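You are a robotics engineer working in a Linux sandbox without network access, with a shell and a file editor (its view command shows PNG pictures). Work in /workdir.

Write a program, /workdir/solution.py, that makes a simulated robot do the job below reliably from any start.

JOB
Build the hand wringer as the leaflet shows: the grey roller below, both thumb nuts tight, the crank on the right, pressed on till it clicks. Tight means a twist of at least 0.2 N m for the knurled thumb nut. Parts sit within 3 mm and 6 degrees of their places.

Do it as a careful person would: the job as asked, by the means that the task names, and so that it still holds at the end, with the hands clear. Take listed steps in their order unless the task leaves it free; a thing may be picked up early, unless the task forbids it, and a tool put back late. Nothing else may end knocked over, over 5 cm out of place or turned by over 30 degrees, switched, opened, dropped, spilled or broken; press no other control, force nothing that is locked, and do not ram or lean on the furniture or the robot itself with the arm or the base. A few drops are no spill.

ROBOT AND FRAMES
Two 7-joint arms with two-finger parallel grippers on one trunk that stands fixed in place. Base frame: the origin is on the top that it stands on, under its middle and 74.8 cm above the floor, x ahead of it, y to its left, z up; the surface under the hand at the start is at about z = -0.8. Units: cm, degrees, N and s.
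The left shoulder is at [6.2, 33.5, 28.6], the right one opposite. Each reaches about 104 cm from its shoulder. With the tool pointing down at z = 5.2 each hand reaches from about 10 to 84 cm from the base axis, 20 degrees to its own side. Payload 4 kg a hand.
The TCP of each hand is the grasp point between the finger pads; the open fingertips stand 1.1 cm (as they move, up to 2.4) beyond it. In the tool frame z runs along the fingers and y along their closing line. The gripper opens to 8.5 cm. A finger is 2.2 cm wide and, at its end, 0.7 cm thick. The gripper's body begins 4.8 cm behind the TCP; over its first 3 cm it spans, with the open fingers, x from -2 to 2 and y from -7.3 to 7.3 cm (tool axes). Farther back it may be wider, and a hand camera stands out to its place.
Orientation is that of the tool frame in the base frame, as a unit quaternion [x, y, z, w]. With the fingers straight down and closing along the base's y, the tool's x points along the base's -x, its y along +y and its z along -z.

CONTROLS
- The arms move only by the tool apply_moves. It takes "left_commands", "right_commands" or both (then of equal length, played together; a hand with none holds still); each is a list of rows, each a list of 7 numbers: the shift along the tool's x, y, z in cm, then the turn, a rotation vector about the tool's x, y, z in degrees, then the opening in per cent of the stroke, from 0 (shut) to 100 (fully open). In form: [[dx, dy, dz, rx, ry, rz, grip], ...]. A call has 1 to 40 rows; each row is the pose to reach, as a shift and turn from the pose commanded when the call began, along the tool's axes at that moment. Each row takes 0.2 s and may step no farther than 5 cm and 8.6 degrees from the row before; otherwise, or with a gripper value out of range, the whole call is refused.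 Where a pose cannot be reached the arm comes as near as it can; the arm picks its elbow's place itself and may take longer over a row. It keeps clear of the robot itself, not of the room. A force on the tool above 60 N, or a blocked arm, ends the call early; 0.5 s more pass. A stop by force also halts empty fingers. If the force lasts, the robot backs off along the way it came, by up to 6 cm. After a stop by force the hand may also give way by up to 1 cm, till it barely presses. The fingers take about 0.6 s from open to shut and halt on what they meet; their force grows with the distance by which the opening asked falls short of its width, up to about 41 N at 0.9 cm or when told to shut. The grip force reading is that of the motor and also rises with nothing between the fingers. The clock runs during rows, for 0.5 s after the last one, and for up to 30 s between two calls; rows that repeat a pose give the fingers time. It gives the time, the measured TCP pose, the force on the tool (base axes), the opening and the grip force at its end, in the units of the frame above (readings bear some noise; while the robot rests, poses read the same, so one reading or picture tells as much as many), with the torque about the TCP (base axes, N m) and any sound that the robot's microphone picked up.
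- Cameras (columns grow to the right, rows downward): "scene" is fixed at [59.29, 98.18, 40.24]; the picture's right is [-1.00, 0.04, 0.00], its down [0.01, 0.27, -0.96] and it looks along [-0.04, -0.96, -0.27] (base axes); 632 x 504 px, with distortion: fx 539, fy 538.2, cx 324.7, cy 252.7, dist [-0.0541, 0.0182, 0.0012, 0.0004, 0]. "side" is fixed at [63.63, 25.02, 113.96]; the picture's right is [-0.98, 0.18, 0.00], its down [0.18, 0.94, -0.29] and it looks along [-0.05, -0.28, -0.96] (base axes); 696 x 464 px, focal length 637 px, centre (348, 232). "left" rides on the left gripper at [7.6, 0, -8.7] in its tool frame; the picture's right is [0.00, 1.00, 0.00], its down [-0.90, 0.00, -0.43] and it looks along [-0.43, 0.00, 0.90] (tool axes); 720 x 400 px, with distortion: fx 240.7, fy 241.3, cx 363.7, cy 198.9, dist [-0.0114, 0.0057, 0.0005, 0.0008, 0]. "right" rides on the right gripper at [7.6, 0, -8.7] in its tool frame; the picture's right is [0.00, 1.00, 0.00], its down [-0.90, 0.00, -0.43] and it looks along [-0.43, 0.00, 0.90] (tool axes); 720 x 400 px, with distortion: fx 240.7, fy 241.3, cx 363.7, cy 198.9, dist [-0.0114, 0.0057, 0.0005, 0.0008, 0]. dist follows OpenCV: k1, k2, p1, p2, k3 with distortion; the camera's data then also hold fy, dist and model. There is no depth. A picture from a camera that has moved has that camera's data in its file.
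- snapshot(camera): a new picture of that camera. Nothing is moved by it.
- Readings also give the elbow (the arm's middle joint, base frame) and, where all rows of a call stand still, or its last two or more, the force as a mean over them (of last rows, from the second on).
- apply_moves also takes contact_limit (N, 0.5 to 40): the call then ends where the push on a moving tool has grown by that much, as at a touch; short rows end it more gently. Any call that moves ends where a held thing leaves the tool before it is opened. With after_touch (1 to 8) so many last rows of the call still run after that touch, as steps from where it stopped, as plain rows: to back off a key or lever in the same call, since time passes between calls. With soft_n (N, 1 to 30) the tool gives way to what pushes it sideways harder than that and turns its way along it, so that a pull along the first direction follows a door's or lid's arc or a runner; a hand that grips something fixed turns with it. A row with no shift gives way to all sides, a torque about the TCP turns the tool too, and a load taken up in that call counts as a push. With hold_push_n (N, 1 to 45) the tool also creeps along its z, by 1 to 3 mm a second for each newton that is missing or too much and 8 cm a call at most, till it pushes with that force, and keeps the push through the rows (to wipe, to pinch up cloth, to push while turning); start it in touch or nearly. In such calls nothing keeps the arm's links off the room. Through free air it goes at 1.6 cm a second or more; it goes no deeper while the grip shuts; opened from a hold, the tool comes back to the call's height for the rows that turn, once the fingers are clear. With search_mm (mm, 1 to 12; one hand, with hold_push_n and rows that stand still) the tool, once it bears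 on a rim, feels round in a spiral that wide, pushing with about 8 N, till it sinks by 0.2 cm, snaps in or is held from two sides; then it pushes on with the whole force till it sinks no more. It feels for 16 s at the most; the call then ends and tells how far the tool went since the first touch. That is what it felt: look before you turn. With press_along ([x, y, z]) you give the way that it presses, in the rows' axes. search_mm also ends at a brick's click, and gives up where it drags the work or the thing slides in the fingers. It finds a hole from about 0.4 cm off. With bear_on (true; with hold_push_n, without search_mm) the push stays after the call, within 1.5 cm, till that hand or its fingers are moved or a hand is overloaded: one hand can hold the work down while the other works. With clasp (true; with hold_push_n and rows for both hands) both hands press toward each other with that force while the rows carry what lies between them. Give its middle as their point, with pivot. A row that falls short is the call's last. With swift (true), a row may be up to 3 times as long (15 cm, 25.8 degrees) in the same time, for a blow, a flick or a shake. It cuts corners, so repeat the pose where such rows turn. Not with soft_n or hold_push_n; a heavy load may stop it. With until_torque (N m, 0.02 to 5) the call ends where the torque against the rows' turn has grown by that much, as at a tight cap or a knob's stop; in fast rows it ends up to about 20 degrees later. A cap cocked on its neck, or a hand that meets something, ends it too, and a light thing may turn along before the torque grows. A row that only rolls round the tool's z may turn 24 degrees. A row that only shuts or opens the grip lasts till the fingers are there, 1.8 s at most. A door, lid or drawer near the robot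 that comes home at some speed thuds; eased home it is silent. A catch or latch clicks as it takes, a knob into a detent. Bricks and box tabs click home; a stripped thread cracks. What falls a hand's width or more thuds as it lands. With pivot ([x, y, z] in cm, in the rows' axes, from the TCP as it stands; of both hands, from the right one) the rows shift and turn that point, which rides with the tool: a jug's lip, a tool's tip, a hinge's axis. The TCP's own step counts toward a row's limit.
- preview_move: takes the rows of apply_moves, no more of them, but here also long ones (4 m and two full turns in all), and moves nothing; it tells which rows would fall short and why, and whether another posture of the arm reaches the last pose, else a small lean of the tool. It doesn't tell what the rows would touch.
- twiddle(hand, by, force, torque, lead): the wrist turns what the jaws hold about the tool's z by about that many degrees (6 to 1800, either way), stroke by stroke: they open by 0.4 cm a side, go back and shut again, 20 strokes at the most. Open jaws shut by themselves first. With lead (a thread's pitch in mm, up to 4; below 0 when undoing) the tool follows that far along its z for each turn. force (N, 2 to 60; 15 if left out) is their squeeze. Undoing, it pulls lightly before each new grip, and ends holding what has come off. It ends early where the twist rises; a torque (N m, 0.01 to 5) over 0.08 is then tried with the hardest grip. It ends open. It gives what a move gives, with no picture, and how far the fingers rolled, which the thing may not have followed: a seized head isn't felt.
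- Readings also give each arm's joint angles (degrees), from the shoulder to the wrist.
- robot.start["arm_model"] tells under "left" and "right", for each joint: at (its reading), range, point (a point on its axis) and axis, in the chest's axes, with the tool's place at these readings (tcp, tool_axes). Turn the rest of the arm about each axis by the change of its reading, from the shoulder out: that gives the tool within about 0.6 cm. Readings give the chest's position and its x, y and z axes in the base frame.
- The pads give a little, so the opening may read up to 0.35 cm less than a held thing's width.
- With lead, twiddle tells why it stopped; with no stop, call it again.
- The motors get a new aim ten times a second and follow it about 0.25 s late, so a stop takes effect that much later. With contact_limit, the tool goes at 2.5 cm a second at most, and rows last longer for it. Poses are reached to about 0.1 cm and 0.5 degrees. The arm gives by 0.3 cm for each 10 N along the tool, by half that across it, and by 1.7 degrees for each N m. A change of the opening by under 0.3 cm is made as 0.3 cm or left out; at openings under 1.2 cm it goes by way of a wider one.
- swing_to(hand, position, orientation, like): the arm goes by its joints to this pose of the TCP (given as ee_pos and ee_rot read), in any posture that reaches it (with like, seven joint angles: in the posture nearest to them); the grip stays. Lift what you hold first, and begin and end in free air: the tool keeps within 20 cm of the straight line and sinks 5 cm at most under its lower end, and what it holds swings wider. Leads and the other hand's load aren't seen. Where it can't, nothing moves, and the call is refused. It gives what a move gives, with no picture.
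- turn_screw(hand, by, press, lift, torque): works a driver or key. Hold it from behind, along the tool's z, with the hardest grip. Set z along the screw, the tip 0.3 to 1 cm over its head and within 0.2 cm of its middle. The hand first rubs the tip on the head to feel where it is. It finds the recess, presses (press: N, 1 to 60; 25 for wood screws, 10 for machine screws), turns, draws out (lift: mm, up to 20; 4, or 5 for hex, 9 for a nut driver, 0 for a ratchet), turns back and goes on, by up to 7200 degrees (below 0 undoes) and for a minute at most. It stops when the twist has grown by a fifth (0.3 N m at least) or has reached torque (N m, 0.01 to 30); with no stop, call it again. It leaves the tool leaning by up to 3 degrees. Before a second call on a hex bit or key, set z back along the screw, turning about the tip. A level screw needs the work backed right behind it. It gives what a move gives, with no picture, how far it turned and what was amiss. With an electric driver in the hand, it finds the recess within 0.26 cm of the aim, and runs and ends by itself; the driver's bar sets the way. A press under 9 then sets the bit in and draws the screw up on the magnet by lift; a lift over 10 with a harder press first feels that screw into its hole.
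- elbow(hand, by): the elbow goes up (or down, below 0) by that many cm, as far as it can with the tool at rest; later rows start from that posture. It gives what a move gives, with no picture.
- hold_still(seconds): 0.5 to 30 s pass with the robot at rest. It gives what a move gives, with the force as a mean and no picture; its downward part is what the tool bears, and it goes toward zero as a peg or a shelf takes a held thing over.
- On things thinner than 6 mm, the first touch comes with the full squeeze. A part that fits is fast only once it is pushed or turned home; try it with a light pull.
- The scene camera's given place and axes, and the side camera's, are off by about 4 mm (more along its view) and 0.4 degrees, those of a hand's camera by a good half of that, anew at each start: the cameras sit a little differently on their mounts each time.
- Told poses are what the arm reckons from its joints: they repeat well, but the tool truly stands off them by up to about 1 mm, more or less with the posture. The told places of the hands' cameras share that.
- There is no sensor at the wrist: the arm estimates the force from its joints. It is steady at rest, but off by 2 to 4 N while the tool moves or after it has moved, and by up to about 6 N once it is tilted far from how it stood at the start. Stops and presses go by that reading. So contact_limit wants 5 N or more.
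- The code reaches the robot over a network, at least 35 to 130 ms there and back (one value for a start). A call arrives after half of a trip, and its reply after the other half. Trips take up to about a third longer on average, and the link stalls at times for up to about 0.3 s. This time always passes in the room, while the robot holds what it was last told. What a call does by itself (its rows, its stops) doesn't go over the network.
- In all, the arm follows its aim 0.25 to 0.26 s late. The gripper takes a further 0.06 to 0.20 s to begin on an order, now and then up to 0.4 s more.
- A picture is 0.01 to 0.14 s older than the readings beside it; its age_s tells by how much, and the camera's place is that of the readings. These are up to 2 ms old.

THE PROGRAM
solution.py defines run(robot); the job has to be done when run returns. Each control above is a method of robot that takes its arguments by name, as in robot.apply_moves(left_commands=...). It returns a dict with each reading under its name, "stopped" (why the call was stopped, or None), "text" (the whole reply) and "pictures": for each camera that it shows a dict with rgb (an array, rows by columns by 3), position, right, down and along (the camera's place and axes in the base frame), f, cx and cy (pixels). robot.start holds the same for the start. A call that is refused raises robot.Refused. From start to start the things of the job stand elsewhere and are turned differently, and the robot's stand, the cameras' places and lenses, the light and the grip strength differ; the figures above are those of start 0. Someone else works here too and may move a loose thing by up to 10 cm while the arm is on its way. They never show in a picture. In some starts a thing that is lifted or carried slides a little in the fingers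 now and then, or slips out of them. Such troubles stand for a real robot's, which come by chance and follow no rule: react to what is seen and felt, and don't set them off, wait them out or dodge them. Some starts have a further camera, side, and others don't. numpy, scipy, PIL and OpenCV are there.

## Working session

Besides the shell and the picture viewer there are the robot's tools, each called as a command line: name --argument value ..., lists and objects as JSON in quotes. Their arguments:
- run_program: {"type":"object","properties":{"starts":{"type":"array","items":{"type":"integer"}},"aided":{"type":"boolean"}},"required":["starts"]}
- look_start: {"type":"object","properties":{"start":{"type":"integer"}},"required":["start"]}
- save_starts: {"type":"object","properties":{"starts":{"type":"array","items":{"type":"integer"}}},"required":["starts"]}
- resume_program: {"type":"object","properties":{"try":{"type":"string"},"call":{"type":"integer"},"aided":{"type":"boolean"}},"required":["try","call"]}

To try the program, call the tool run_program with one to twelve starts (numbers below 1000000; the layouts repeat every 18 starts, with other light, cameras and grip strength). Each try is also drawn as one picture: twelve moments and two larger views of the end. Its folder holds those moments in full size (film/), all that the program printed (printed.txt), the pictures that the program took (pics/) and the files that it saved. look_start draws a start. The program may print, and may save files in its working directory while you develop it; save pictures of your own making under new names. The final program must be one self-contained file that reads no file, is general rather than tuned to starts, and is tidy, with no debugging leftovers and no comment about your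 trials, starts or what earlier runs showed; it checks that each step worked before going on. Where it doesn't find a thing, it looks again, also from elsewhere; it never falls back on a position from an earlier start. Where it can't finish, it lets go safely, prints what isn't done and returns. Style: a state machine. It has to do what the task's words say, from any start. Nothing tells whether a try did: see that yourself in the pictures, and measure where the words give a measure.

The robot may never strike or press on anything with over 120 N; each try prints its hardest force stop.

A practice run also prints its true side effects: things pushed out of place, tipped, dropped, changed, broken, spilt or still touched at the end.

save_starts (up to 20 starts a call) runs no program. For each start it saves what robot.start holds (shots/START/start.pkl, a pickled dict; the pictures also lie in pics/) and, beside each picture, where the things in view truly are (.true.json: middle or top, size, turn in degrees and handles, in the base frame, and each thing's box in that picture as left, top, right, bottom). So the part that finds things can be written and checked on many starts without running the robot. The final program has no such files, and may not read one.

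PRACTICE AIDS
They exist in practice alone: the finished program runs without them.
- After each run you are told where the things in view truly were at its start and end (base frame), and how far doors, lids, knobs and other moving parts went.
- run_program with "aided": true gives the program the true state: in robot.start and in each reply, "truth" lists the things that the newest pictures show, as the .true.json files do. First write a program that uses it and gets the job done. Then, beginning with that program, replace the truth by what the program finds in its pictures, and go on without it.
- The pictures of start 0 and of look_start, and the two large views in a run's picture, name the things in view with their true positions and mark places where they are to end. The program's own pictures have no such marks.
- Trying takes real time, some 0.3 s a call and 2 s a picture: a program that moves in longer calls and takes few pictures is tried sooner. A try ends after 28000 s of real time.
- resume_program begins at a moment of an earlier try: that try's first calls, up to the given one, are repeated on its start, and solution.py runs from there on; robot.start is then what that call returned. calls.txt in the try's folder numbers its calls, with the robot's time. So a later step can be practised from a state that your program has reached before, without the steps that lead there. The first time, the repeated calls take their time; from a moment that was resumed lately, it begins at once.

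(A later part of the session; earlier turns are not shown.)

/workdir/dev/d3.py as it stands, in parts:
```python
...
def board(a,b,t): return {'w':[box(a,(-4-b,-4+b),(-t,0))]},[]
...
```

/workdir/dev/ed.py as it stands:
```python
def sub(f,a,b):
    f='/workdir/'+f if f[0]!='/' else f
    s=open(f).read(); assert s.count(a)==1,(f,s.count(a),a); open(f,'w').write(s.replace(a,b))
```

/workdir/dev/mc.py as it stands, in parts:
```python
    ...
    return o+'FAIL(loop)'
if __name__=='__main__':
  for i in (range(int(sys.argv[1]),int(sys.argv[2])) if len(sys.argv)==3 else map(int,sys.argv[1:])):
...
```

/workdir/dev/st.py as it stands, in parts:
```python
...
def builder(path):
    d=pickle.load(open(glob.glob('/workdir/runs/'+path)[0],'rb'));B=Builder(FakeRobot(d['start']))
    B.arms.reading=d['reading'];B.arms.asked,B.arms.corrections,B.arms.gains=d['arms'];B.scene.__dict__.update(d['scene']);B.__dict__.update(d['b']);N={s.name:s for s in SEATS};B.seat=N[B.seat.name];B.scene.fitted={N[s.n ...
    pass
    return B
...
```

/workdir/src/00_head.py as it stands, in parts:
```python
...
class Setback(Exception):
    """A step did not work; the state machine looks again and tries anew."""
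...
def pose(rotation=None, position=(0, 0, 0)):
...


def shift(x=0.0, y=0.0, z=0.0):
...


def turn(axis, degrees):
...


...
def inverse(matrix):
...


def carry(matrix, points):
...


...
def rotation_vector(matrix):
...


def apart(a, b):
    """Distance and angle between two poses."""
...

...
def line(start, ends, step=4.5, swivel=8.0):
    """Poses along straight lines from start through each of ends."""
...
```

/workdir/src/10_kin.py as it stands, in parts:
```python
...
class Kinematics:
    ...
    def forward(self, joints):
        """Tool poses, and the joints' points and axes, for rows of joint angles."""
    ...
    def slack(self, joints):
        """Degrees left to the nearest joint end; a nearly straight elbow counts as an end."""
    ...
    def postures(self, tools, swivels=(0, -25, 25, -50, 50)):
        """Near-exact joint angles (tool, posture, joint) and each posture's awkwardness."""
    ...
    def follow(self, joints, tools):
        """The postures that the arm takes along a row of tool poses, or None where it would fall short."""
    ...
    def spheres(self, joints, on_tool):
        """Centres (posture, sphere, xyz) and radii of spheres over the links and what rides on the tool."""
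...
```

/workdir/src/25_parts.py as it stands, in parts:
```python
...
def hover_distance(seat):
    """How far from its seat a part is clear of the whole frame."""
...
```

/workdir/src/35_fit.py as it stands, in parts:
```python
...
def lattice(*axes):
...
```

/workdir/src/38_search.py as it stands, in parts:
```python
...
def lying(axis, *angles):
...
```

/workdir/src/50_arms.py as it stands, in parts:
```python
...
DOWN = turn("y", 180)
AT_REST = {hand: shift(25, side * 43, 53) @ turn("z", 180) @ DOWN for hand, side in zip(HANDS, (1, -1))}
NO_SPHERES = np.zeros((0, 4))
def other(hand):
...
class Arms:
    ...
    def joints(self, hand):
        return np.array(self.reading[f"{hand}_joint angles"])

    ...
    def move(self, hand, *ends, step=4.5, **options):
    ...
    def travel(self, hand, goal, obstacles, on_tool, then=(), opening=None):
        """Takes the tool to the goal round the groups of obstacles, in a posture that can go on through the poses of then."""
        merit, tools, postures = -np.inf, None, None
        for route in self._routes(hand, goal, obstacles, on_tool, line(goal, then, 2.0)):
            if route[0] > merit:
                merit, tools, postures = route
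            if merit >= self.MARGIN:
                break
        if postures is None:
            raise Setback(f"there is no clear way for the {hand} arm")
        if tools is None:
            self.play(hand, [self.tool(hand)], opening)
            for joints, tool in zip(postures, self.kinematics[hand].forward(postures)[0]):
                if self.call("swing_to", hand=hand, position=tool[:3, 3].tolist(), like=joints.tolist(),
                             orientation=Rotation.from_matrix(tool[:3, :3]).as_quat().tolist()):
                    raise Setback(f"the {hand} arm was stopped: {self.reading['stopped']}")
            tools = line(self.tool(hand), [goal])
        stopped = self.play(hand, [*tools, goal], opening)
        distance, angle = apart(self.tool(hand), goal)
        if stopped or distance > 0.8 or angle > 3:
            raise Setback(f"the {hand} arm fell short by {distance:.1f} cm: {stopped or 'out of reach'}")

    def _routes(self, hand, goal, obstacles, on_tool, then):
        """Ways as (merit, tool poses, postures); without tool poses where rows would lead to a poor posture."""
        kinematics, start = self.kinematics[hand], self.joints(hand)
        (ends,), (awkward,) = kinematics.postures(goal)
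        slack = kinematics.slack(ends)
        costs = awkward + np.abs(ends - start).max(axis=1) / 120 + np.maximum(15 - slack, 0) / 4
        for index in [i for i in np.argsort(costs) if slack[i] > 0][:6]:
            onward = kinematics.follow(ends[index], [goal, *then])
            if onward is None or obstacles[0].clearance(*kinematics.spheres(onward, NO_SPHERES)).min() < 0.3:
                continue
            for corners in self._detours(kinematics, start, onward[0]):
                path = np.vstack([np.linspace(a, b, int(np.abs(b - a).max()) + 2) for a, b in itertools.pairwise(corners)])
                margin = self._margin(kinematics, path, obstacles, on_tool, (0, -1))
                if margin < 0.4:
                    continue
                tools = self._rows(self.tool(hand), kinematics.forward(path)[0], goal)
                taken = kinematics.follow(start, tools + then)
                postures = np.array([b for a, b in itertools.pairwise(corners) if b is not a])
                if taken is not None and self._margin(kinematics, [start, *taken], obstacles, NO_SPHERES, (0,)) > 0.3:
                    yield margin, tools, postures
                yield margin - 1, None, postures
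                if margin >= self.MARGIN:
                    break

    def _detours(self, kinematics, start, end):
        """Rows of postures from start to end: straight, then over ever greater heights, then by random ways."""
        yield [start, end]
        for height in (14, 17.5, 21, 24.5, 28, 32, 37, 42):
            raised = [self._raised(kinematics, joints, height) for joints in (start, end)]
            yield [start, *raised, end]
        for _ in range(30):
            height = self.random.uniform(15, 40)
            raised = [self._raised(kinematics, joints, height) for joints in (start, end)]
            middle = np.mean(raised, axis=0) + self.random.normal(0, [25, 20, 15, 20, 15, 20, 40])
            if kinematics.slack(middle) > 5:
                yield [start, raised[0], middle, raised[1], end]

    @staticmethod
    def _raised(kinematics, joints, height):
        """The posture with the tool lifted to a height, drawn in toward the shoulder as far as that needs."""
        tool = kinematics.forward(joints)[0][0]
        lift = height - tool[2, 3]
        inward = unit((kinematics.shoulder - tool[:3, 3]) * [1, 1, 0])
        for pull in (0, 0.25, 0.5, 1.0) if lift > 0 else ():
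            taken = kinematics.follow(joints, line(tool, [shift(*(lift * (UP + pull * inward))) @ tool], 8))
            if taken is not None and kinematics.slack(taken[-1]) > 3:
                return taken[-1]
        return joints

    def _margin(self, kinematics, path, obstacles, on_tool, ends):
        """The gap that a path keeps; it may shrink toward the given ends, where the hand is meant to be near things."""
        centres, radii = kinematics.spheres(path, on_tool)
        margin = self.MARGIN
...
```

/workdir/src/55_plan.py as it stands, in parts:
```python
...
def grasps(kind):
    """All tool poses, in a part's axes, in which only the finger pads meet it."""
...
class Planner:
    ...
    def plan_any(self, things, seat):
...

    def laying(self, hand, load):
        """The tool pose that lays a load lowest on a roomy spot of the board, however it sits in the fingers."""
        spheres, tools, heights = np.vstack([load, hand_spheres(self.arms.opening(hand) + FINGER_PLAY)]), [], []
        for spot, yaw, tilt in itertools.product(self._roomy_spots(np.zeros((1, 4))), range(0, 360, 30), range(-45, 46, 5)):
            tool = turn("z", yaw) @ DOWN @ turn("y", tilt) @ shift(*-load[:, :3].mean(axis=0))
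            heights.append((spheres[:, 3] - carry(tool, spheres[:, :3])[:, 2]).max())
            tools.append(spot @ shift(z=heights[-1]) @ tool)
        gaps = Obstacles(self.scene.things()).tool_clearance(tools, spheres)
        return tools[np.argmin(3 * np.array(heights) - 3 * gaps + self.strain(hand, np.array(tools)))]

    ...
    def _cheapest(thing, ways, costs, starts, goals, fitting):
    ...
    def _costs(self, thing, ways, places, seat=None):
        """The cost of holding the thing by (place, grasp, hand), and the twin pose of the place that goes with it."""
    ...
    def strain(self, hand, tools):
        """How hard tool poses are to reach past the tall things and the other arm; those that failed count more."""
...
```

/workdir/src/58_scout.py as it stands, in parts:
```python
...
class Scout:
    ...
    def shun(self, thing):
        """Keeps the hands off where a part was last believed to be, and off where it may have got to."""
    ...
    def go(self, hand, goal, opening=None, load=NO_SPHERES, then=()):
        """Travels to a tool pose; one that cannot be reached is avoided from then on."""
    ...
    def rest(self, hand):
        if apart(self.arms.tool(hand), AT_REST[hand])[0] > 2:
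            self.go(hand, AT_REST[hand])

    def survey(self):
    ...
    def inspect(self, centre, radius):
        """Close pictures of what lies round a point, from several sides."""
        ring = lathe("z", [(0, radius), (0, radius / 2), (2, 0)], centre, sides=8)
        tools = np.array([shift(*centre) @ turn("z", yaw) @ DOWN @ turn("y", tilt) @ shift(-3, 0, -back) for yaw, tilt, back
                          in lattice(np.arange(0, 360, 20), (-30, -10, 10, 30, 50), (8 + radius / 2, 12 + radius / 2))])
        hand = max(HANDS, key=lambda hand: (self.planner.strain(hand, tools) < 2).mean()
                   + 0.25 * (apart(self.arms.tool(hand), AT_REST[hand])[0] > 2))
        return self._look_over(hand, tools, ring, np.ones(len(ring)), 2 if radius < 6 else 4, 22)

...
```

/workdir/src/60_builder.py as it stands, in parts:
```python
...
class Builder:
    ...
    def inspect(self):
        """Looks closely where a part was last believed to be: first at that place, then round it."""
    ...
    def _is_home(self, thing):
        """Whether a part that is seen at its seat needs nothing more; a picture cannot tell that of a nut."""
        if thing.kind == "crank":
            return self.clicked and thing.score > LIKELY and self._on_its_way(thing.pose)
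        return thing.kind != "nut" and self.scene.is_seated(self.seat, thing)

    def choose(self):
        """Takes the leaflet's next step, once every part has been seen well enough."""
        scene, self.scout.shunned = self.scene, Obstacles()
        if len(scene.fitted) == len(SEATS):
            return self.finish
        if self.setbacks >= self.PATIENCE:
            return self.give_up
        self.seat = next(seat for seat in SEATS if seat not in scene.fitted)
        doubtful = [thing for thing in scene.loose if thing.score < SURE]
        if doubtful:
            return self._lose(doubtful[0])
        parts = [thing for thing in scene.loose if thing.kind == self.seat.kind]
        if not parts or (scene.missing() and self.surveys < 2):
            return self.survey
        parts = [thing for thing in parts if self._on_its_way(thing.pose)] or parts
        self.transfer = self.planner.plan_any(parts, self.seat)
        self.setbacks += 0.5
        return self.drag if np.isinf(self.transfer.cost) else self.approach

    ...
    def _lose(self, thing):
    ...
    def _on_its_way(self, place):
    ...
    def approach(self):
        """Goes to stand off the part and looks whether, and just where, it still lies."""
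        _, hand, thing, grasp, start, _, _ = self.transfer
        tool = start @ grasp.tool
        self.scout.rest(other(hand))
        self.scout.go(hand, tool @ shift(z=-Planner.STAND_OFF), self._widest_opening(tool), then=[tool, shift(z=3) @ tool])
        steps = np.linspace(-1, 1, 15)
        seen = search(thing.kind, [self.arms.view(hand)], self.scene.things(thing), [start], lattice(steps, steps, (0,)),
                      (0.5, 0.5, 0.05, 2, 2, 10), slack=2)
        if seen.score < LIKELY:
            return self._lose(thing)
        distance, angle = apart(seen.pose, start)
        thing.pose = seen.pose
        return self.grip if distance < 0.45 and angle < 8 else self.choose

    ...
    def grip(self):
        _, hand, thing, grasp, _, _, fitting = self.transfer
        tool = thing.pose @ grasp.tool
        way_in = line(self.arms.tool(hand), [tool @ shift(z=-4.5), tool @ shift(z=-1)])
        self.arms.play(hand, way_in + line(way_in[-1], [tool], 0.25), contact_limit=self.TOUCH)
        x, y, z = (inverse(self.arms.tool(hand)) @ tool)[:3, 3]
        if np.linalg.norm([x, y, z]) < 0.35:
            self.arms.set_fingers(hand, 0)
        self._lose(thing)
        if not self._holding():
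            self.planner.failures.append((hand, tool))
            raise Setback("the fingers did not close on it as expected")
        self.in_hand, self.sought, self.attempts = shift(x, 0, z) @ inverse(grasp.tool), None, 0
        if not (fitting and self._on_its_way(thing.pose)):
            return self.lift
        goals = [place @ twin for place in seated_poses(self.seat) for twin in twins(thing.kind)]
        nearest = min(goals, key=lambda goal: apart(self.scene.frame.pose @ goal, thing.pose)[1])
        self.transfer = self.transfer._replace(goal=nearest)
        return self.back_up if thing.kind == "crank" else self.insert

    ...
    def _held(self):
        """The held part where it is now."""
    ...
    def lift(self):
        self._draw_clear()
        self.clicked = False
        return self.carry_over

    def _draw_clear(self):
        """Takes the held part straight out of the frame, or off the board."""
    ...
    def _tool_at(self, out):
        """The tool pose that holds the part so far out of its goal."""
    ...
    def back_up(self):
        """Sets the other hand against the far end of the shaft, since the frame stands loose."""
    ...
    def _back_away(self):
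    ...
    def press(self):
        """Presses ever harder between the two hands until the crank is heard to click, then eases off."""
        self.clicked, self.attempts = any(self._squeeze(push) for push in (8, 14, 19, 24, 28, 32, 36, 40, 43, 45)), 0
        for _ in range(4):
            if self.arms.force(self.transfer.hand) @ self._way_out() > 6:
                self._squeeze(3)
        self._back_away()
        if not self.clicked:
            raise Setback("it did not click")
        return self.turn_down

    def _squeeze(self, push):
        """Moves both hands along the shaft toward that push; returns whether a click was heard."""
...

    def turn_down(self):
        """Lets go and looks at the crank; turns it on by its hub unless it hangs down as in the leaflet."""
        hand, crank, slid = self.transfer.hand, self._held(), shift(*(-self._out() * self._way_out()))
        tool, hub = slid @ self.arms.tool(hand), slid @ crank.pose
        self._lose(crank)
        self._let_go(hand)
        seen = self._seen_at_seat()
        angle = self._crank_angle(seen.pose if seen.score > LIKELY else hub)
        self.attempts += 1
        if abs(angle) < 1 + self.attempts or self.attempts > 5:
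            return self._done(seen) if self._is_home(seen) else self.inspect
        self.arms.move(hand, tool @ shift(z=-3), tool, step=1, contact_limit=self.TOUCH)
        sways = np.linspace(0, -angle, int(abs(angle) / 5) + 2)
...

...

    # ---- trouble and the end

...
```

```bash
cd /workdir; for d in runs/04[234]_*; do echo -n "$(basename $d | cut -c10-): "; grep -A2 "turn_down" $d/log.txt | grep -A0 "search crank" | sed 's/.*tilt\([0-9]*\).*/\1/' | grep -v "\-\-" | paste - - -d/ | tr '\n' ' '; echo; done
```

```text
130: 60/60 31/31 2/2 
141: 73/75 44/46 11/12 4/5 
126: 89/92 2/10 1/0 
127: 90/92 31/30 1/1 
128: 75/75 46/46 16/16 0/0 
129: 81/85 
131: 89/61 4/4 1/1 
132: 72/87 47/46 12/13 1/1 
133: 82/88 2/36 1/2 
134: 83/83 1/1 
135: 86/83 29/28 2/1 
136: 124/123 120/121 118/119 118/119 118/119 118/119 
137: 75/57 11/12 10/11 11/11 1/5 
138: 
139: 76/76 11/2 29/30 14/1 
140: 87/88 9/9 0/1 
142: 85/87 50/49 15/15 4/4 
143: 76/76 2/1 grep: warning: stray \ before -
grep: warning: stray \ before -
grep: warning: stray \ before -
grep: warning: stray \ before -
grep: warning: stray \ before -
grep: warning: stray \ before -
grep: warning: stray \ before -
grep: warning: stray \ before -
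grep: warning: stray \ before -
grep: warning: stray \ before -
grep: warning: stray \ before -
grep: warning: stray \ before -
grep: warning: stray \ before -
grep: warning: stray \ before -
grep: warning: stray \ before -
grep: warning: stray \ before -
grep: warning: stray \ before -
grep: warning: stray \ before -
```

```bash
cd /workdir/dev; cat > t.py <<'EOF'
from ed import sub
import re
f='src/60_builder.py'
s=open('/workdir/'+f).read()
a=s.index('    def turn_down(self):');b=s.index('    # ---- trouble and the end')
s=s[:a]+'''    def turn_down(self):
        """Turns the crank by its hub toward hanging down, as the leaflet shows it."""
        hand, crank, frame = self.transfer.hand, self._held(), self.scene.frame.pose
        angle = np.degrees(rotation_vector(inverse(crank.pose) @ frame @ self.transfer.goal)[0])
        hub, sways = pose(frame[:3, :3], crank.pose[:3, 3]), np.linspace(0, angle, int(abs(angle) / 4) + 2)
        self.arms.play(hand, hub @ lying("x", *sways, angle) @ inverse(hub) @ self.arms.tool(hand))
        return self.release

    def _crank_angle(self, place):
        return np.degrees(rotation_vector(inverse(self.scene.frame.pose) @ place)[0])

'''+s[b:]
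open('/workdir/'+f,'w').write(s)
sub(f,'''            raise Setback("it did not click")
        return self.turn_down''','''            raise Setback("it did not click")
        return self.release''')
sub(f,'''self.clicked, self.attempts = any(self._squeeze(push) for push in (8, 14, 19, 24, 28, 32, 36, 40, 43, 45)), 0''',
'''self.clicked = any(self._squeeze(push) for push in (8, 14, 19, 24, 28, 32, 36, 40, 43, 45))''')
sub(f,'''            return self.clicked and thing.score > LIKELY and self._on_its_way(thing.pose)
''','''            hangs = abs(self._crank_angle(thing.pose)) < min(2 + self.setbacks, 5)
            return self.clicked and hangs and thing.score > LIKELY and self._on_its_way(thing.pose)
''')
sub(f,'''        self.transfer = self.planner.plan_any(parts, self.seat)
''','''        self.clicked = self.clicked and self._on_its_way(parts[0].pose)
        if self.clicked:
            self.transfer = self.planner.turning(parts[0], -self._crank_angle(parts[0].pose))
        else:
            self.transfer = self.planner.plan_any(parts, self.seat)
''')
sub(f,'''        self._draw_clear()
        self.clicked = False
''','''        self._draw_clear()
''')
sub(f,'''        _, hand, thing, grasp, start, _, _ = self.transfer
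        tool = start @ grasp.tool
''','''        _, hand, thing, grasp, start, goal, _ = self.transfer
        tool = start @ grasp.tool
        onward = self.scene.frame.pose @ goal @ grasp.tool if self.clicked else shift(z=3) @ tool
''')
sub(f,'then=[tool, shift(z=3) @ tool])','then=[tool, onward])')
sub(f,'''        if not (fitting and self._on_its_way(thing.pose)):
''','''        if self.clicked:
            return self.turn_down
        if not (fitting and self._on_its_way(thing.pose)):
''')
sub('src/55_plan.py','''    def laying(self''','''    def turning(self, crank, angle):
        """The transfer that turns the crank on its shaft by an angle, or by a good part of it."""
        ways = [grasp for grasp in grasps("crank") if grasp.pinch.fitting]
        sways = np.linspace(0, angle, int(abs(angle) / 5) + 2)
        costs, places = self._costs(crank, ways, crank.pose @ lying("x", *sways))
        remaining = np.abs(angle - sways)[1:, None, None]
        costs = np.maximum.accumulate(costs)[1:] + remaining / 8 + 2 * (remaining > 0)
        if np.isinf(costs.min()):
            raise Setback("no hand can turn it")
        return self._cheapest(crank, ways, costs, places, inverse(self.scene.frame.pose) @ places[1:], True)

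    def laying(self''')
sub('src/58_scout.py','''                          in lattice(np.arange(0, 360, 20), (-30, -10, 10, 30, 50), (8 + radius / 2, 12 + radius / 2))])
        hand = max(HANDS, key=lambda hand: (self.planner.strain(hand, tools) < 2).mean()
                   + 0.25 * (apart(self.arms.tool(hand), AT_REST[hand])[0] > 2))
''','''                          in lattice(np.arange(0, 360, 20), (-30, -10, 10, 30, 50), radius / 2 + np.array([8, 12, 20]))])
        hand = max(HANDS, key=lambda hand: (self.planner.strain(hand, tools) < 2.5).sum()
                   * (1 if self._is_resting(hand) else 1.6))
''')
sub('src/58_scout.py','''        if apart(self.arms.tool(hand), AT_REST[hand])[0] > 2:
            self.go(hand, AT_REST[hand])
''','''        if not self._is_resting(hand):
            self.go(hand, AT_REST[hand])

    def _is_resting(self, hand):
        return apart(self.arms.tool(hand), AT_REST[hand])[0] < 2
''')
EOF
python3 t.py; cat > r1.py <<'EOF'
"""offline route test with a kinematic fake: r1.py 'glob' part"""
from st import *
import sys,time
def fake(B,log):
    A=B.arms;A.reading=dict(A.reading);Bi=inverse(B.scene.board.pose)
    def put(h,j):
        T=A.kinematics[h].forward(j)[0][0];A.reading[h+'_joint angles']=j;A.reading[h+'_ee_pos']=T[:3,3];A.reading[h+'_ee_rot']=Rotation.from_matrix(T[:3,:3]).as_quat()
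    def play(h,tools,opening=None,**k):
        J=A.kinematics[h].follow(A.joints(h),list(tools))
        if J is None: log.append('NOFOLLOW');return 'x'
        put(h,J[-1])
        if opening is not None: A.reading[h+'_opening']=opening
        p=carry(Bi,np.array(tools)[:,:3,3]);B.last=p
    def call(c,hand=None,like=None,**k):
        if c=='swing_to': put(hand,np.array(like));log.append('sw')
    A.play=play;A.call=call;A.view=lambda *a:None
    for h in HANDS:
        if A.tool(h)[2,3]>40 and abs(A.tool(h)[1,3])>42: play(h,line(A.tool(h),[AT_REST[h]]))
def step(f):
    B=builder(f);log=[];fake(B,log);A=B.arms;t0=time.time()
    try:
        s=B.choose().__name__
        if s=='inspect':
            B.scout.shun(B.sought);log.append(f'insp{len(B.scout.inspect(B.sought.middle,5))}')
        elif s=='finish':
            for h in HANDS: B.scout.rest(h)
        elif s=='approach':
            _,h,t,g,st,goal,fit_=B.transfer;tool=st@g.tool;B.scout.rest(other(h));B.scout.go(h,tool@shift(z=-6),g.pinch.width+2,then=[tool,shift(z=3)@tool])
            A.move(h,tool);A.reading[h+'_opening']=g.pinch.width;A.asked[h]=0;B._lose(t);B.in_hand=inverse(g.tool);B._draw_clear()
            B.scout.go(h,B._tool_at(hover_distance(B.seat) if fit_ else 3),load=t.shape.spheres(B.in_hand),then=[B._tool_at(0)]);p=B.last
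            out=min(p[0,1],p[-1,1],-12)-p[:,1].min()
            if out>1: log.append(f'OUT{p[:,1].min():.0f}')
            if fit_ and t.kind=='crank':
                B.back_up();B._back_away();B.scout.rest(other(h))
    except Setback as e: log.append(f'[{e}]')
    return f"{f.split('/')[1][2:5]}{B.seat.kind[:3]}:{','.join(log)}" if log or time.time()-t0>25 else '.'
if __name__=='__main__':
  for d in sorted(glob.glob('/workdir/runs/'+sys.argv[1]))[int(sys.argv[2])::2]:
    print(d[-3:],' '.join(step('/'.join(f.split('/')[-2:])) for f in sorted(glob.glob(d+'/st*choose.pkl'))),flush=True)
EOF
(timeout 560 python3 r1.py '04[234]_*' 0 > /tmp/r0.txt 2>&1 & timeout 560 python3 r1.py '04[234]_*' 1 > /tmp/r1.txt 2>&1; wait); cat /tmp/r0.txt /tmp/r1.txt
```

```text
130 018lin:insp2 022lin:insp2 . . . . . . . . . . 160spr:sw 174bar:NOFOLLOW,sw 187nut:NOFOLLOW,sw 199nut:NOFOLLOW,sw 280nut:NOFOLLOW,sw 362cra:NOFOLLOW 374cra:sw .
126 018lin:insp2 . . . . 077blo:NOFOLLOW . . . . . . 237nut:sw 319cra:NOFOLLOW . 367cra:sw
128 018lin:insp2 022lin:insp2 026lin:insp2 . . . . . . . 129spr:sw 146bar:NOFOLLOW,sw 162nut:NOFOLLOW . 250nut:sw 332cra:NOFOLLOW,sw 374cra:sw
131 . . . . . . . . . . . 242nut:sw 325cra:NOFOLLOW,sw .
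133 018lin:NOFOLLOW,sw,insp2 022lin:NOFOLLOW,sw,sw 036lin:NOFOLLOW,sw 055gre:NOFOLLOW,sw 068yel:NOFOLLOW,sw 081blo:NOFOLLOW,sw 094blo:NOFOLLOW,sw 105blo:NOFOLLOW,sw 118spr:NOFOLLOW,sw 131spr:NOFOLLOW 145bar:sw 158bar:NOFOLLOW,sw 169bar:NOFOLLOW,sw 180bar:NOFOLLOW,sw 193nut:NOFOLLOW,sw 274nut:NOFOLLOW,sw 356cra:NOFOLLOW .
135 . 032lin:OUT-15 . . . . . . . . . . . . .
137 . 035lin:sw . . . . . . . . . . . . . . .
139 018lin:insp2 . . . . . . . 106blo:NOFOLLOW . . . . . . 266nut:sw 348cra:NOFOLLOW,sw 393cra:sw,sw
142 . . . . . 085blo:sw . . . . 221nut:sw 304cra:NOFOLLOW,sw,sw 356cra:sw,sw
141 018lin:NOFOLLOW,insp2 . . . . . . . . . . . . 323cra:[no hand can back the frame up] . .
127 018lin:NOFOLLOW . . . . . . 107blo:sw . . . . . . . . .
129 018lin:insp2 023lin:insp2 . . 055gre:sw,sw 069yel:NOFOLLOW . . . . 138bar:sw 152nut:NOFOLLOW . . . . 388cra:sw
132 . . 043lin:NOFOLLOW 055lin:sw 069gre:NOFOLLOW,sw 082yel:NOFOLLOW,sw 095blo:NOFOLLOW . . 135spr:sw 149bar:NOFOLLOW . 245nut:sw 257nut:NOFOLLOW,sw 338cra:NOFOLLOW,OUT-24 .
134 . . . . . . . . . . 227nut:sw 309cra:NOFOLLOW,sw 339cra:[there is no clear way for the right arm]
136 . . . . . . . . . . . . . . 274nut:sw,OUT-35 290nut:NOFOLLOW,sw 371cra:NOFOLLOW,sw .
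138 018lin:insp2
140 018lin:insp2 . . 048lin:OUT-17 . . . . . . . . . . . . . .
143 018lin:insp2 . . . . . . . 121spr:sw,sw,sw . . . . . .
```

```bash
cd /workdir/dev; cat > t.py <<'EOF'
from st import *
B=builder('044_start143/st363_choose.pkl');A=B.arms
for p in ((22,50,42),(25,43,53),(32,44,50),(38,42,50),(42,42,46),(42,42,50),(36,40,42),(30,38,42)):
  for yaw in (180,):
    o=[]
    for h,s in zip(HANDS,(1,-1)):
        K=A.kinematics[h];T=shift(p[0],s*p[1],p[2])@turn('z',yaw)@DOWN;(e,),(a,)=K.postures(T,(0,));o.append((e[0].round(),K.slack(e[0]).round(),K.strain(T[None]).round(1)))
    print(p,*o)
EOF
python3 t.py | sed 's/array//g; s/np.float64//g'; sed -n '/def follow/,/return/p' ../src/10_kin.py; sed -n '/def follow/,$p' ../src/10_kin.py | sed -n 12,30p
```

```text
(22, 50, 42) (([ 133.,   11., -180.,   95.,    0.,   96.,   47.]), (-5.0), ([0.])) (([133.,  11., 180.,  95.,  -0.,  96.,  47.]), (-5.0), ([0.]))
(25, 43, 53) (([ 152.,    9., -180.,   73.,    0.,  116.,   28.]), (-5.0), ([inf])) (([ 152.,    9., -180.,   73.,   -0.,  116.,   28.]), (-5.0), ([inf]))
(32, 44, 50) (([157.,   2., 180.,  73.,   0., 109.,  23.]), (-5.0), ([1.8])) (([ 157.,    2., -180.,   73.,   -0.,  109.,   23.]), (-5.0), ([1.8]))
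(38, 42, 50) (([-16.,   5.,   0.,  66.,   0., 109.,  16.]), (8.0), ([1.9])) (([-16.,   5.,  -0.,  66.,  -0., 109.,  16.]), (8.0), ([1.9]))
(42, 42, 46) (([-14.,   9.,  -0.,  69.,   0., 102.,  14.]), (15.0), ([0.1])) (([-14.,   9.,   0.,  69.,  -0., 102.,  14.]), (15.0), ([0.1]))
(42, 42, 50) (([-14.,  10.,   0.,  59.,   0., 110.,  14.]), (7.0), ([2.1])) (([-14.,  10.,   0.,  59.,  -0., 110.,  14.]), (7.0), ([2.1]))
(36, 40, 42) (([167.,   1., 180.,  87.,   0.,  94.,  13.]), (-5.0), ([0.])) (([167.,   1., 180.,  87.,  -0.,  94.,  13.]), (-5.0), ([0.]))
(30, 38, 42) (([168.,   9., 180.,  94.,   0.,  95.,  12.]), (-5.0), ([0.])) (([168.,   9., 180.,  94.,  -0.,  95.,  12.]), (-5.0), ([0.]))
    def follow(self, joints, tools):
        """The postures that the arm takes along a row of tool poses, or None where it would fall short."""
        joints, taken = np.array(joints, float), []
        for tool in tools:
            for _ in range(10):
                (now,), (points,), (axes,) = self.forward(joints)
                twist = tool[:3, :3] @ now[:3, :3].T
                error = np.r_[(tool[:3, 3] - now[:3, 3]) / 100, (twist - twist.T)[[2, 0, 1], [1, 2, 0]] / 2]
                if np.abs(error).max() < 1e-3:
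                    break
                jacobian = np.vstack([np.cross(axes, now[:3, 3] - points).T / 100, axes.T])
                step = np.degrees(jacobian.T @ np.linalg.solve(jacobian @ jacobian.T + 1e-5 * np.eye(6), error))
                joints = joints + step * min(1.0, 8 / np.abs(step).max())
            else:
                return None
                step = np.degrees(jacobian.T @ np.linalg.solve(jacobian @ jacobian.T + 1e-5 * np.eye(6), error))
                joints = joints + step * min(1.0, 8 / np.abs(step).max())
            else:
                return None
            taken.append(joints)
        taken = np.array(taken)
        return taken if (self.slack(taken) > min(0.5, self.slack(taken[0]) - 0.1)).all() else None

    def spheres(self, joints, on_tool):
        """Centres (posture, sphere, xyz) and radii of spheres over the links and what rides on the tool."""
        tools, points, _ = self.forward(joints)
        links = [points[:, a] + share * (points[:, b] - points[:, a])
                 for a, b in ((1, 3), (3, 5)) for share in (0.2, 0.4, 0.6, 0.8, 1.0)][1:]
        centres = on_tool[:, :3] @ np.swapaxes(tools[:, :3, :3], 1, 2) + tools[:, None, :3, 3]
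        return np.concatenate([centres, np.stack(links, axis=1)], axis=1), np.r_[on_tool[:, 3], [5.5] * len(links)]


class Obstacles:
    """Things, boxes (a pose and half sizes) and spheres that a moving arm has to keep clear of."""
```

```bash
cd /workdir/dev; sed -i 's/shift(25, side \* 43, 53)/shift(41, side * 39, 44)/' ../src/50_arms.py; (timeout 570 python3 r1.py '04[234]_*' 0 > /tmp/r0.txt 2>&1 & timeout 570 python3 r1.py '04[234]_*' 1 > /tmp/r1.txt 2>&1; wait); cat /tmp/r0.txt /tmp/r1.txt
```

```text
130 018lin:insp2 022lin:insp2 . . . . . . . . . . . . . . . . . .
126 018lin:insp2 . . . . . . . . . . . . . . .
128 018lin:insp2 022lin:insp2 026lin:insp2 . . . . . . . . . . . . . .
131 . . . . . . . . . . . . . .
133 018lin:insp2 . . . . . . . . . . . . . . . . .
135 . 032lin:OUT-15 . . . . . . . . . . . . .
137 . 035lin:sw . . . . . . . . . . . . . . .
139 018lin:insp2 . . . . . . . . . . . . . . . . .
142 . . . . . . . . . . . 304cra:sw,sw .
141 018lin:insp2 . . . . . . . . . . . . 323cra:[no hand can back the frame up] . .
127 . . . . . . . . . . . . . . . . .
129 018lin:insp2 023lin:insp2 . . . . . . . . . . . . . . .
132 . . . . . . . . . . . . . . 338cra:OUT-14 .
134 . . . . . . . . . . . . 339cra:[there is no clear way for the right arm]
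136 . . . . . . . . . . . . . . 274nut:OUT-34 . . .
138 018lin:insp2
140 018lin:insp2 . . 048lin:OUT-17 . . . . . . . . . . . . 357cra:sw,sw,sw .
143 018lin:insp2 . . . . . . . 121spr:sw,sw,sw . . . . . .
```

```bash
cd /workdir/dev; cat > t.py <<'EOF'
from ed import sub
f='src/50_arms.py'
sub(f,'''                tools = self._rows(self.tool(hand), kinematics.forward(path)[0], goal)
''','''                tools = self._rows(self.tool(hand), kinematics.forward(path)[0], goal)
                margin -= self._stray(np.array(tools)[:, :2, 3]) / 40
''')
sub(f,'''        for height in (14, 17.5, 21, 24.5, 28, 32, 37, 42):
            raised = [self._raised(kinematics, joints, height) for joints in (start, end)]
            yield [start, *raised, end]
        for _ in range(30):
            height = self.random.uniform(15, 40)
            raised = [self._raised(kinematics, joints, height) for joints in (start, end)]
''','''        for righting, height in itertools.product((0, 1), (14, 17.5, 21, 24.5, 28, 32, 37, 42)):
            raised = [self._raised(kinematics, joints, height, righting) for joints in (start, end)]
            yield [start, *raised, end]
        for _ in range(25):
            height, righting = self.random.uniform((15, 0), (40, 1))
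            raised = [self._raised(kinematics, joints, height, righting) for joints in (start, end)]
''')
sub(f,'''    def _raised(kinematics, joints, height):
        """The posture with the tool lifted to a height, drawn in toward the shoulder as far as that needs."""
        tool = kinematics.forward(joints)[0][0]
        lift = height - tool[2, 3]
''','''    def _raised(kinematics, joints, height, righting):
        """The posture with the tool lifted to a height and rid of a share of its lean, drawn in as far as that needs."""
        tool = kinematics.forward(joints)[0][0]
        swing = Rotation.align_vectors([-UP], [tool[:3, 2]])[0] ** righting
        lift, righted = height - tool[2, 3], pose(swing.as_matrix() @ tool[:3, :3], tool[:3, 3])
''')
sub(f,'''inward))) @ tool], 8))''','''inward))) @ righted], 8))''')
sub(f,'''    @staticmethod
    def _rows(''','''    @staticmethod
    def _stray(places):
        """How much wider than a fair bow a path swings out from the straight line between its ends."""
        aside = np.linalg.norm(places[:, None] - np.linspace(places[0], places[-1], 30), axis=2).min(axis=1).max()
        return max(aside - 7 - 0.2 * np.linalg.norm(places[-1] - places[0]), 0)

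    @staticmethod
    def _rows(''')
EOF
python3 t.py; sed -i "s/if log or time.time()-t0>25 else/+f'{time.time()-t0:.0f}s' if log or time.time()-t0>14 else/" r1.py; (timeout 570 python3 r1.py '04[234]_*' 0 > /tmp/r0.txt 2>&1 & timeout 570 python3 r1.py '04[234]_*' 1 > /tmp/r1.txt 2>&1; wait); cat /tmp/r0.txt /tmp/r1.txt | sed 's/ \.//g'
```

```text
130 018lin:insp20s 022lin:insp20s
126 018lin:insp20s
128 018lin:insp20s 022lin:insp20s 026lin:insp20s
131
133 018lin:insp20s
135 032lin:OUT-1510s
137 035lin:sw8s
139 018lin:insp20s
142 304cra:sw,sw1s
141 018lin:insp20s 323cra:[no hand can back the frame up]1s
127
129 018lin:insp20s 023lin:insp20s
132 018lin:15s 338cra:OUT-162s
134
136 274nut:OUT-2410s
138 018lin:insp20s
140 018lin:insp20s 048lin:21s
143 018lin:insp20s 121spr:sw,sw,sw6s
```

```bash
cd /workdir/dev; cat > t.py <<'EOF'
from ed import sub
sub('src/50_arms.py','Rotation.align_vectors([-UP], [tool[:3, 2]])[0] ** righting','Rotation.from_rotvec(righting * Rotation.align_vectors([-UP], [tool[:3, 2]])[0].as_rotvec())')
EOF
python3 t.py; timeout 100 python3 r1.py '043_start134' 0
```

```text
134 . . . . . . . . . . . . .
```

run_program --starts '[154,156,161,146]' --aided true

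```text
start 154: the program ran to its end; ended at 948 s after 388 calls; force stops 0; side effects: none; picture: runs/045_start154/film.png
truly, at the start (base frame, cm): bearing liner middle [76.7, -15.9, 4.3], turned -43.0 degrees; pressure block middle [57.3, -6.4, 2.7], turned -43.0 degrees; wringer spring middle [28.8, 20.7, 1.3], turned 105.0 degrees; bearing liner middle [79.9, -22.2, 1.0], turned -113.0 degrees; pressure block middle [18.4, 8.1, 2.7], turned -75.0 degrees; wringer spring middle [24.1, 4.0, 1.3], turned 160.0 degrees; grey roller middle [70.8, -2.9, 2.2], turned 52.0 degrees; yellow roller middle [34.6, 25.6, 2.2], turned 52.0 degrees; top bar middle [61.5, -18.3, 1.4], turned 139.0 degrees; knurled thumb nut middle [58.0, 7.5, 1.1], turned 104.0 degrees; knurled thumb nut middle [49.3, 18.0, 1.1], turned 75.0 degrees; wringer crank middle [19.9, 18.1, 1.3], turned 132.0 degrees; hand wringer leaflet middle [36.3, -26.2, 12.6], turned 138.0 degrees; wringer frame middle [44.0, 1.1, 8.0], turned 142.0 degrees; wringer board middle [46.5, 4.2, 0.8], turned 142.0 degrees
truly, at the end (base frame, cm): bearing liner middle [51.5, -4.8, 6.5], turned -38.0 degrees; pressure block middle [36.5, 6.9, 11.3], turned 142.0 degrees; wringer spring middle [36.6, 6.9, 13.0], turned 151.0 degrees; bearing liner middle [36.5, 6.9, 6.5], turned 142.0 degrees; pressure block middle [51.5, -4.8, 11.3], turned -38.0 degrees; wringer spring middle [51.6, -4.7, 13.0], turned -170.0 degrees; grey roller middle [44.0, 1.1, 4.2], turned 52.0 degrees; yellow roller middle [43.3, 1.6, 8.2], turned 52.0 degrees; top bar middle [44.0, 1.1, 15.4], turned 142.0 degrees; knurled thumb nut middle [50.2, -6.3, 15.9], turned 124.0 degrees; knurled thumb nut middle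 [37.7, 8.5, 15.9], turned 61.0 degrees; wringer crank middle [33.1, 9.7, 5.5], turned 50.0 degrees; hand wringer leaflet middle [36.3, -26.2, 12.6], turned 138.0 degrees
truly, parts that move: jar sealer head slides from 0 (shut) to 36 (open) mm: 0.2 at the start, 0.2 to 0.2 on the way, 0.2 at the end
The wringer is built.

start 156: the program ran to its end; ended at 1108 s after 459 calls; force stops 0; side effects: none; picture: runs/045_start156/film.png
truly, at the start (base frame, cm): bearing liner middle [90.9, 21.9, 1.0], turned 2.0 degrees; pressure block middle [64.3, 41.3, 1.6], turned -16.0 degrees; wringer spring middle [33.3, 22.2, 1.8], turned 89.0 degrees; bearing liner middle [75.4, 24.8, 4.8], turned 3.0 degrees; pressure block middle [18.4, 10.8, 3.2], turned -104.0 degrees; wringer spring middle [32.4, 17.4, 1.8], turned -143.0 degrees; grey roller middle [72.8, 32.2, 2.7], turned 89.0 degrees; yellow roller middle [26.7, 32.6, 2.7], turned 89.0 degrees; top bar middle [78.9, 14.4, 1.9], turned 7.0 degrees; knurled thumb nut middle [52.0, 34.2, 1.6], turned -80.0 degrees; knurled thumb nut middle [43.9, 32.0, 1.6], turned -152.0 degrees; wringer crank middle [18.3, 23.7, 1.8], turned 115.0 degrees; hand wringer leaflet middle [54.6, -8.5, 13.1], turned -170.0 degrees; wringer frame middle [49.1, 19.0, 8.6], turned 179.0 degrees; wringer board middle [49.2, 23.0, 1.3], turned 179.0 degrees
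truly, at the end (base frame, cm): bearing liner middle [39.7, 19.2, 7.0], turned -1.0 degrees; pressure block middle [39.7, 19.1, 11.8], turned 179.0 degrees; wringer spring middle [39.8, 19.0, 13.5], turned 178.0 degrees; bearing liner middle [58.7, 18.9, 7.0], turned -1.0 degrees; pressure block middle [58.7, 18.9, 11.8], turned -1.0 degrees; wringer spring middle [58.7, 19.1, 13.6], turned 67.0 degrees; grey roller middle [49.3, 19.1, 4.7], turned -91.0 degrees; yellow roller middle [48.3, 19.1, 8.7], turned 89.0 degrees; top bar middle [49.2, 19.0, 16.0], turned -1.0 degrees; knurled thumb nut middle [39.7, 21.1, 16.4], turned -116.0 degrees; knurled thumb nut middle [58.7, 17.0, 16.4], turned -142.0 degrees; wringer crank middle [35.3, 19.2, 6.1], turned -91.0 degrees
The wringer is built.

start 161: the program ran to its end; ended at 888 s after 385 calls; force stops 0; side effects: none; picture: runs/045_start161/film.png
truly, at the start (base frame, cm): bearing liner middle [61.7, -4.5, 4.2], turned -38.0 degrees; pressure block middle [53.4, -16.0, 2.6], turned 24.0 degrees; wringer spring middle [55.5, 27.0, 1.2], turned -33.0 degrees; bearing liner middle [73.6, 9.5, 4.2], turned -71.0 degrees; pressure block middle [59.6, 32.1, 2.7], turned 24.0 degrees; wringer spring middle [48.0, 29.1, 1.2], turned -68.0 degrees; grey roller middle [65.9, -13.8, 2.1], turned -7.0 degrees; yellow roller middle [71.3, 31.9, 2.1], turned -7.0 degrees; top bar middle [36.2, -13.3, 1.1], turned 176.0 degrees; knurled thumb nut middle [67.0, 4.5, 1.0], turned 45.0 degrees; knurled thumb nut middle [76.1, 20.4, 1.0], turned -5.0 degrees; wringer crank middle [55.2, 47.2, 1.2], turned -141.0 degrees; hand wringer leaflet middle [29.3, 24.6, 12.5], turned 76.0 degrees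; wringer frame middle [55.3, 11.1, 7.9], turned 83.0 degrees; wringer board middle [59.3, 10.7, 0.7], turned 83.0 degrees; canning lid middle [28.2, -55.6, 20.3], turned 163.0 degrees
truly, at the end (base frame, cm): bearing liner middle [54.4, 1.6, 6.4], turned 83.0 degrees; pressure block middle [56.6, 20.5, 11.2], turned -97.0 degrees; wringer spring middle [56.5, 20.5, 12.9], turned -177.0 degrees; bearing liner middle [56.6, 20.5, 6.4], turned -97.0 degrees; pressure block middle [54.4, 1.6, 11.2], turned -97.0 degrees; wringer spring middle [54.4, 1.6, 12.9], turned -159.0 degrees; grey roller middle [55.5, 11.1, 4.1], turned 173.0 degrees; yellow roller middle [55.6, 12.0, 8.1], turned -7.0 degrees; top bar middle [55.5, 11.1, 15.3], turned 83.0 degrees; knurled thumb nut middle [52.4, 1.9, 15.8], turned 51.0 degrees; knurled thumb nut middle [58.5, 20.3, 15.8], turned -42.0 degrees; wringer crank middle [57.2, 24.8, 5.5], turned -8.0 degrees; canning lid middle [28.2, -55.6, 20.3], turned 163.0 degrees; jar sealer head middle [52.9, -67.7, 27.9], slid to 0.02 (shut 0.0, open 3.6); jar sealer pump middle [41.1, -69.3, 24.8], slid to -0.0 (shut 0.0, open 4.0); canning lid middle [18.2, -54.4, 20.3], turned 163.0 degrees
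truly, parts that move: jar sealer head slides from 0 (shut) to 36 (open) mm: 0.2 at the start, 0.2 to 0.2 on the way, 0.2 at the end; jar sealer pump slides from 0 (shut) to 40 (open) mm: -0 at the start, -0 to -0 on the way, -0 at the end
left spring: the fingers did not close on it as expected
The wringer is built.

start 146: the program ran to its end; ended at 1069 s after 476 calls; force stops 0; side effects: none; picture: runs/045_start146/film.png
truly, at the start (base frame, cm): bearing liner middle [48.9, -25.8, 4.2], turned 158.0 degrees; pressure block middle [32.5, -27.5, 2.6], turned 129.0 degrees; wringer spring middle [71.5, 23.8, 1.2], turned -21.0 degrees; bearing liner middle [56.7, -18.8, 4.2], turned -30.0 degrees; pressure block middle [67.3, 5.5, 2.6], turned -39.0 degrees; wringer spring middle [56.5, 14.6, 1.2], turned -158.0 degrees; grey roller middle [39.7, -27.4, 2.1], turned -47.0 degrees; yellow roller middle [73.5, 3.9, 2.1], turned -47.0 degrees; top bar middle [18.2, -26.9, 1.0], turned 142.0 degrees; knurled thumb nut middle [54.7, -14.9, 1.0], turned -47.0 degrees; knurled thumb nut middle [61.3, -5.4, 1.0], turned -78.0 degrees; wringer crank middle [74.6, 16.8, 1.2], turned 21.0 degrees; wringer frame middle [47.8, -1.5, 7.9], turned 43.0 degrees; wringer board middle [50.5, -4.4, 0.7], turned 43.0 degrees; hand wringer leaflet middle [27.9, 17.5, 12.5], turned 47.0 degrees
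truly, at the end (base frame, cm): bearing liner middle [40.8, -7.9, 6.4], turned -138.0 degrees; pressure block middle [40.8, -8.0, 11.2], turned 43.0 degrees; wringer spring middle [54.7, 4.9, 12.9], turned 13.0 degrees; bearing liner middle [54.8, 4.9, 6.4], turned 43.0 degrees; pressure block middle [54.7, 4.9, 11.2], turned -137.0 degrees; wringer spring middle [40.9, -8.1, 12.9], turned 53.0 degrees; grey roller middle [47.8, -1.6, 4.1], turned 132.0 degrees; yellow roller middle [48.5, -0.9, 8.1], turned -48.0 degrees; top bar middle [47.8, -1.6, 15.3], turned -137.0 degrees; knurled thumb nut middle [39.5, -6.5, 15.8], turned -35.0 degrees; knurled thumb nut middle [56.1, 3.5, 15.8], turned 129.0 degrees; wringer crank middle [58.0, 7.9, 5.5], turned 132.0 degrees; hand wringer leaflet middle [27.9, 17.5, 12.5], turned 47.0 degrees
right thumb nut: the fingers did not close on it as expected
The wringer is built.
```

```bash
cd /workdir; python3 dev/sum.py 45; for d in runs/045_*; do echo -n "$(basename $d | cut -c10-): "; sed -n '/heard: snap/,$p' $d/log.txt | grep "search crank\|turn_down\|inspect\|approach" | sed 's/.*search crank \(....\).*tilt\([0-9]*\).*/\2(\1)/; s/.*\] \(....\).*/|\1/; s/(0/(/' | tr '\n' ' '; echo; done
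```

```text
045_start146 L2 t=1064 cpu=123 insp@18 insp@22 |lLin |rLin |gRol |yRol |lpBlo |rpBlo |lSpr |rSpr |tBar |ltNut feel@158 |rtNut [the fingers did not close on it as expected] reco@233 insp@235 |rtNut feel@259 |Cra <snap@348> insp@354 |Cra insp@367 |Cra insp@379 |Cra insp@391 |Cra insp@403 |Cra insp@415 |Cra insp@427 |Cra insp@439 |Cra insp@451 |Cra insp@463 |Cra [The wringer is built.]
045_start154 L10 t=943 cpu=120 insp@18 |lLin |rLin(park) |rLin |gRol |yRol |lpBlo |rpBlo(park) |rpBlo feel@122 insp@127 |lSpr |rSpr |tBar |ltNut feel@185 |rtNut feel@267 |Cra feel@349 <snap@356> insp@362 |Cra insp@375 |Cra [The wringer is built.]
045_start156 L12 t=1102 cpu=121 insp@18 |lLin |rLin(park)x2 |rLin |gRol |yRol |lpBlo |rpBlo |lSpr |rSpr insp@150 |tBar |ltNut feel@179 |rtNut feel@260 |Cra sw <snap@349> insp@354 |Cra insp@367 |Cra insp@379 |Cra insp@391 |Cra insp@403 |Cra insp@415 |Cra insp@428 |Cra insp@442 |Cra [The wringer is built.]
045_start161 L17 t=884 cpu=73 |lLin feel@29 |rLin |gRol |yRol |lpBlo |rpBlo |lSpr [the fingers did not close on it as expected] reco@105 insp@107 |lSpr |rSpr |tBar |ltNut feel@171 |rtNut feel@252 |Cra <snap@339> insp@345 |Cra insp@359 |Cra insp@371 |Cra [The wringer is built.]
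146: 74(.77) 70(.79) |insp 73(.79) 74(.82) |appr 73(.74) |turn 44(.69) 43(.73) |insp 44(.81) 44(.82) |appr 44(.73) |turn 38(.70) 37(.72) |insp 39(.78) 39(.76) |appr 39(.72) |turn 31(.69) 31(.71) |insp 31(.82) 32(.83) |appr 31(.69) |turn 27(.65) 28(.65) |insp 27(.75) 28(.75) |appr 28(.76) |turn 26(.75) 25(.76) |insp 27(.78) 28(.81) |appr 27(.74) |turn 21(.70) 21(.74) |insp 25(.57) 22(.73) |appr 22(.68) |turn 163(.52) 18(.70) |insp 20(.73) 20(.73) |appr 20(.66) |turn 19(.65) 20(.64) |insp 20(.75) 20(.74) |appr 20(.65) |turn 13(.67) 14(.67) |insp 14(.80) 14(.80) |appr 14(.91) |turn 2(.89) 2(.90) 
154: 63(.79) 62(.81) |insp 64(.81) 64(.81) |appr 63(.76) |turn 39(.72) 38(.73) |insp 39(.82) 40(.84) |appr 40(.70) |turn 0(.76) 1(.78) 
156: 86(.73) 91(.78) |insp 89(.82) 89(.81) |appr 89(.73) |turn 67(.73) 68(.72) |insp 68(.79) 69(.80) |appr 68(.77) |turn 48(.76) 49(.73) |insp 49(.75) 49(.75) |appr 49(.75) |turn 44(.74) 44(.74) |insp 44(.73) 45(.74) |appr 44(.84) |turn 40(.82) 40(.83) |insp 45(.71) 40(.83) |appr 41(.74) |turn 36(.75) 35(.77) |insp 37(.78) 36(.77) |appr 37(.87) |turn 32(.77) 31(.78) |insp 33(.80) 34(.81) |appr 34(.69) |turn 25(.64) 26(.63) |insp 29(.73) 26(.82) |appr 26(.64) |turn 3(.70) 3(.69) 
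161: 79(.76) 59(.78) |insp 81(.80) 81(.81) |appr 80(.76) |turn 40(.67) 40(.75) |insp 38(.81) 38(.83) |appr 38(.75) |turn 33(.74) 31(.75) |insp 33(.81) 33(.80) |appr 33(.72) |turn 1(.63) 3(.75) 
```

```bash
cd /workdir/dev; cat > t.py <<'EOF'
from st import *
for r in('045_start146','045_start156'):
  for f in sorted(glob.glob(f'../runs/{r}/st*turn_down.pkl'))[:5]:
    B=builder(f[8:]);T=B.transfer;F=B.scene.frame.pose;a=B._crank_angle(T.start);tl=inverse(F)@T.start@T.grasp.tool
    ways=[g for g in grasps('crank') if g.pinch.fitting];sw=np.linspace(0,-a,int(abs(a)/5)+2)
    c,_=B.planner._costs(T.thing,ways,T.start@lying('x',*sw));c=np.maximum.accumulate(c).min(axis=(1,2))
    print(round(a),'->',round(B._crank_angle(F@T.goal)),T.hand,tl[:3,2].round(1),c.round(1))
EOF
python3 t.py
```

```text
73 -> 44 left [-0.3  0.  -1. ] [ 2.4  3.   3.4  3.9  4.4  4.9  5.4  6.   6.7  7.4  8.2  8.9 10.2  inf  inf  inf]
44 -> 39 left [-0.3 -0.4 -0.9] [ 5.2  5.9  6.5  7.3  8.   8.8 10.   inf  inf  inf]
39 -> 34 left [-0.3 -0.5 -0.8] [5.7 6.4 7.2 7.8 8.6 9.9 inf inf inf]
31 -> 27 left [-0.3 -0.6 -0.8] [ 6.8  7.5  8.1  8.9 10.   inf  inf  inf]
27 -> 23 left [-0.  -0.7 -0.7] [ 7.5  8.1  9.  10.   inf  inf  inf]
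89 -> 69 left [-0.3 -0.  -1. ] [ 1.9  2.2  2.4  2.4  2.5  3.1  3.9  4.7  5.5  6.3  7.4  7.5  7.5  8.3  9.4 10.9 12.4  inf  inf]
68 -> 48 left [-0.3 -0.  -1. ] [ 2.6  3.3  4.1  4.4  4.6  5.2  6.   6.8  7.6  8.4  9.2 10.4 11.5  inf  inf]
49 -> 44 left [-0.3 -0.3 -0.9] [ 4.5  5.2  5.9  6.7  7.5  8.4  9.2 10.4 11.5  inf  inf]
44 -> 39 left [-0.3 -0.4 -0.9] [ 5.1  5.8  6.6  7.4  8.2  9.2 10.3 11.8  inf  inf]
40 -> 36 left [-0.3 -0.5 -0.8] [ 5.8  6.5  7.3  8.   8.8  9.8 10.7 12.3  inf  inf]
```

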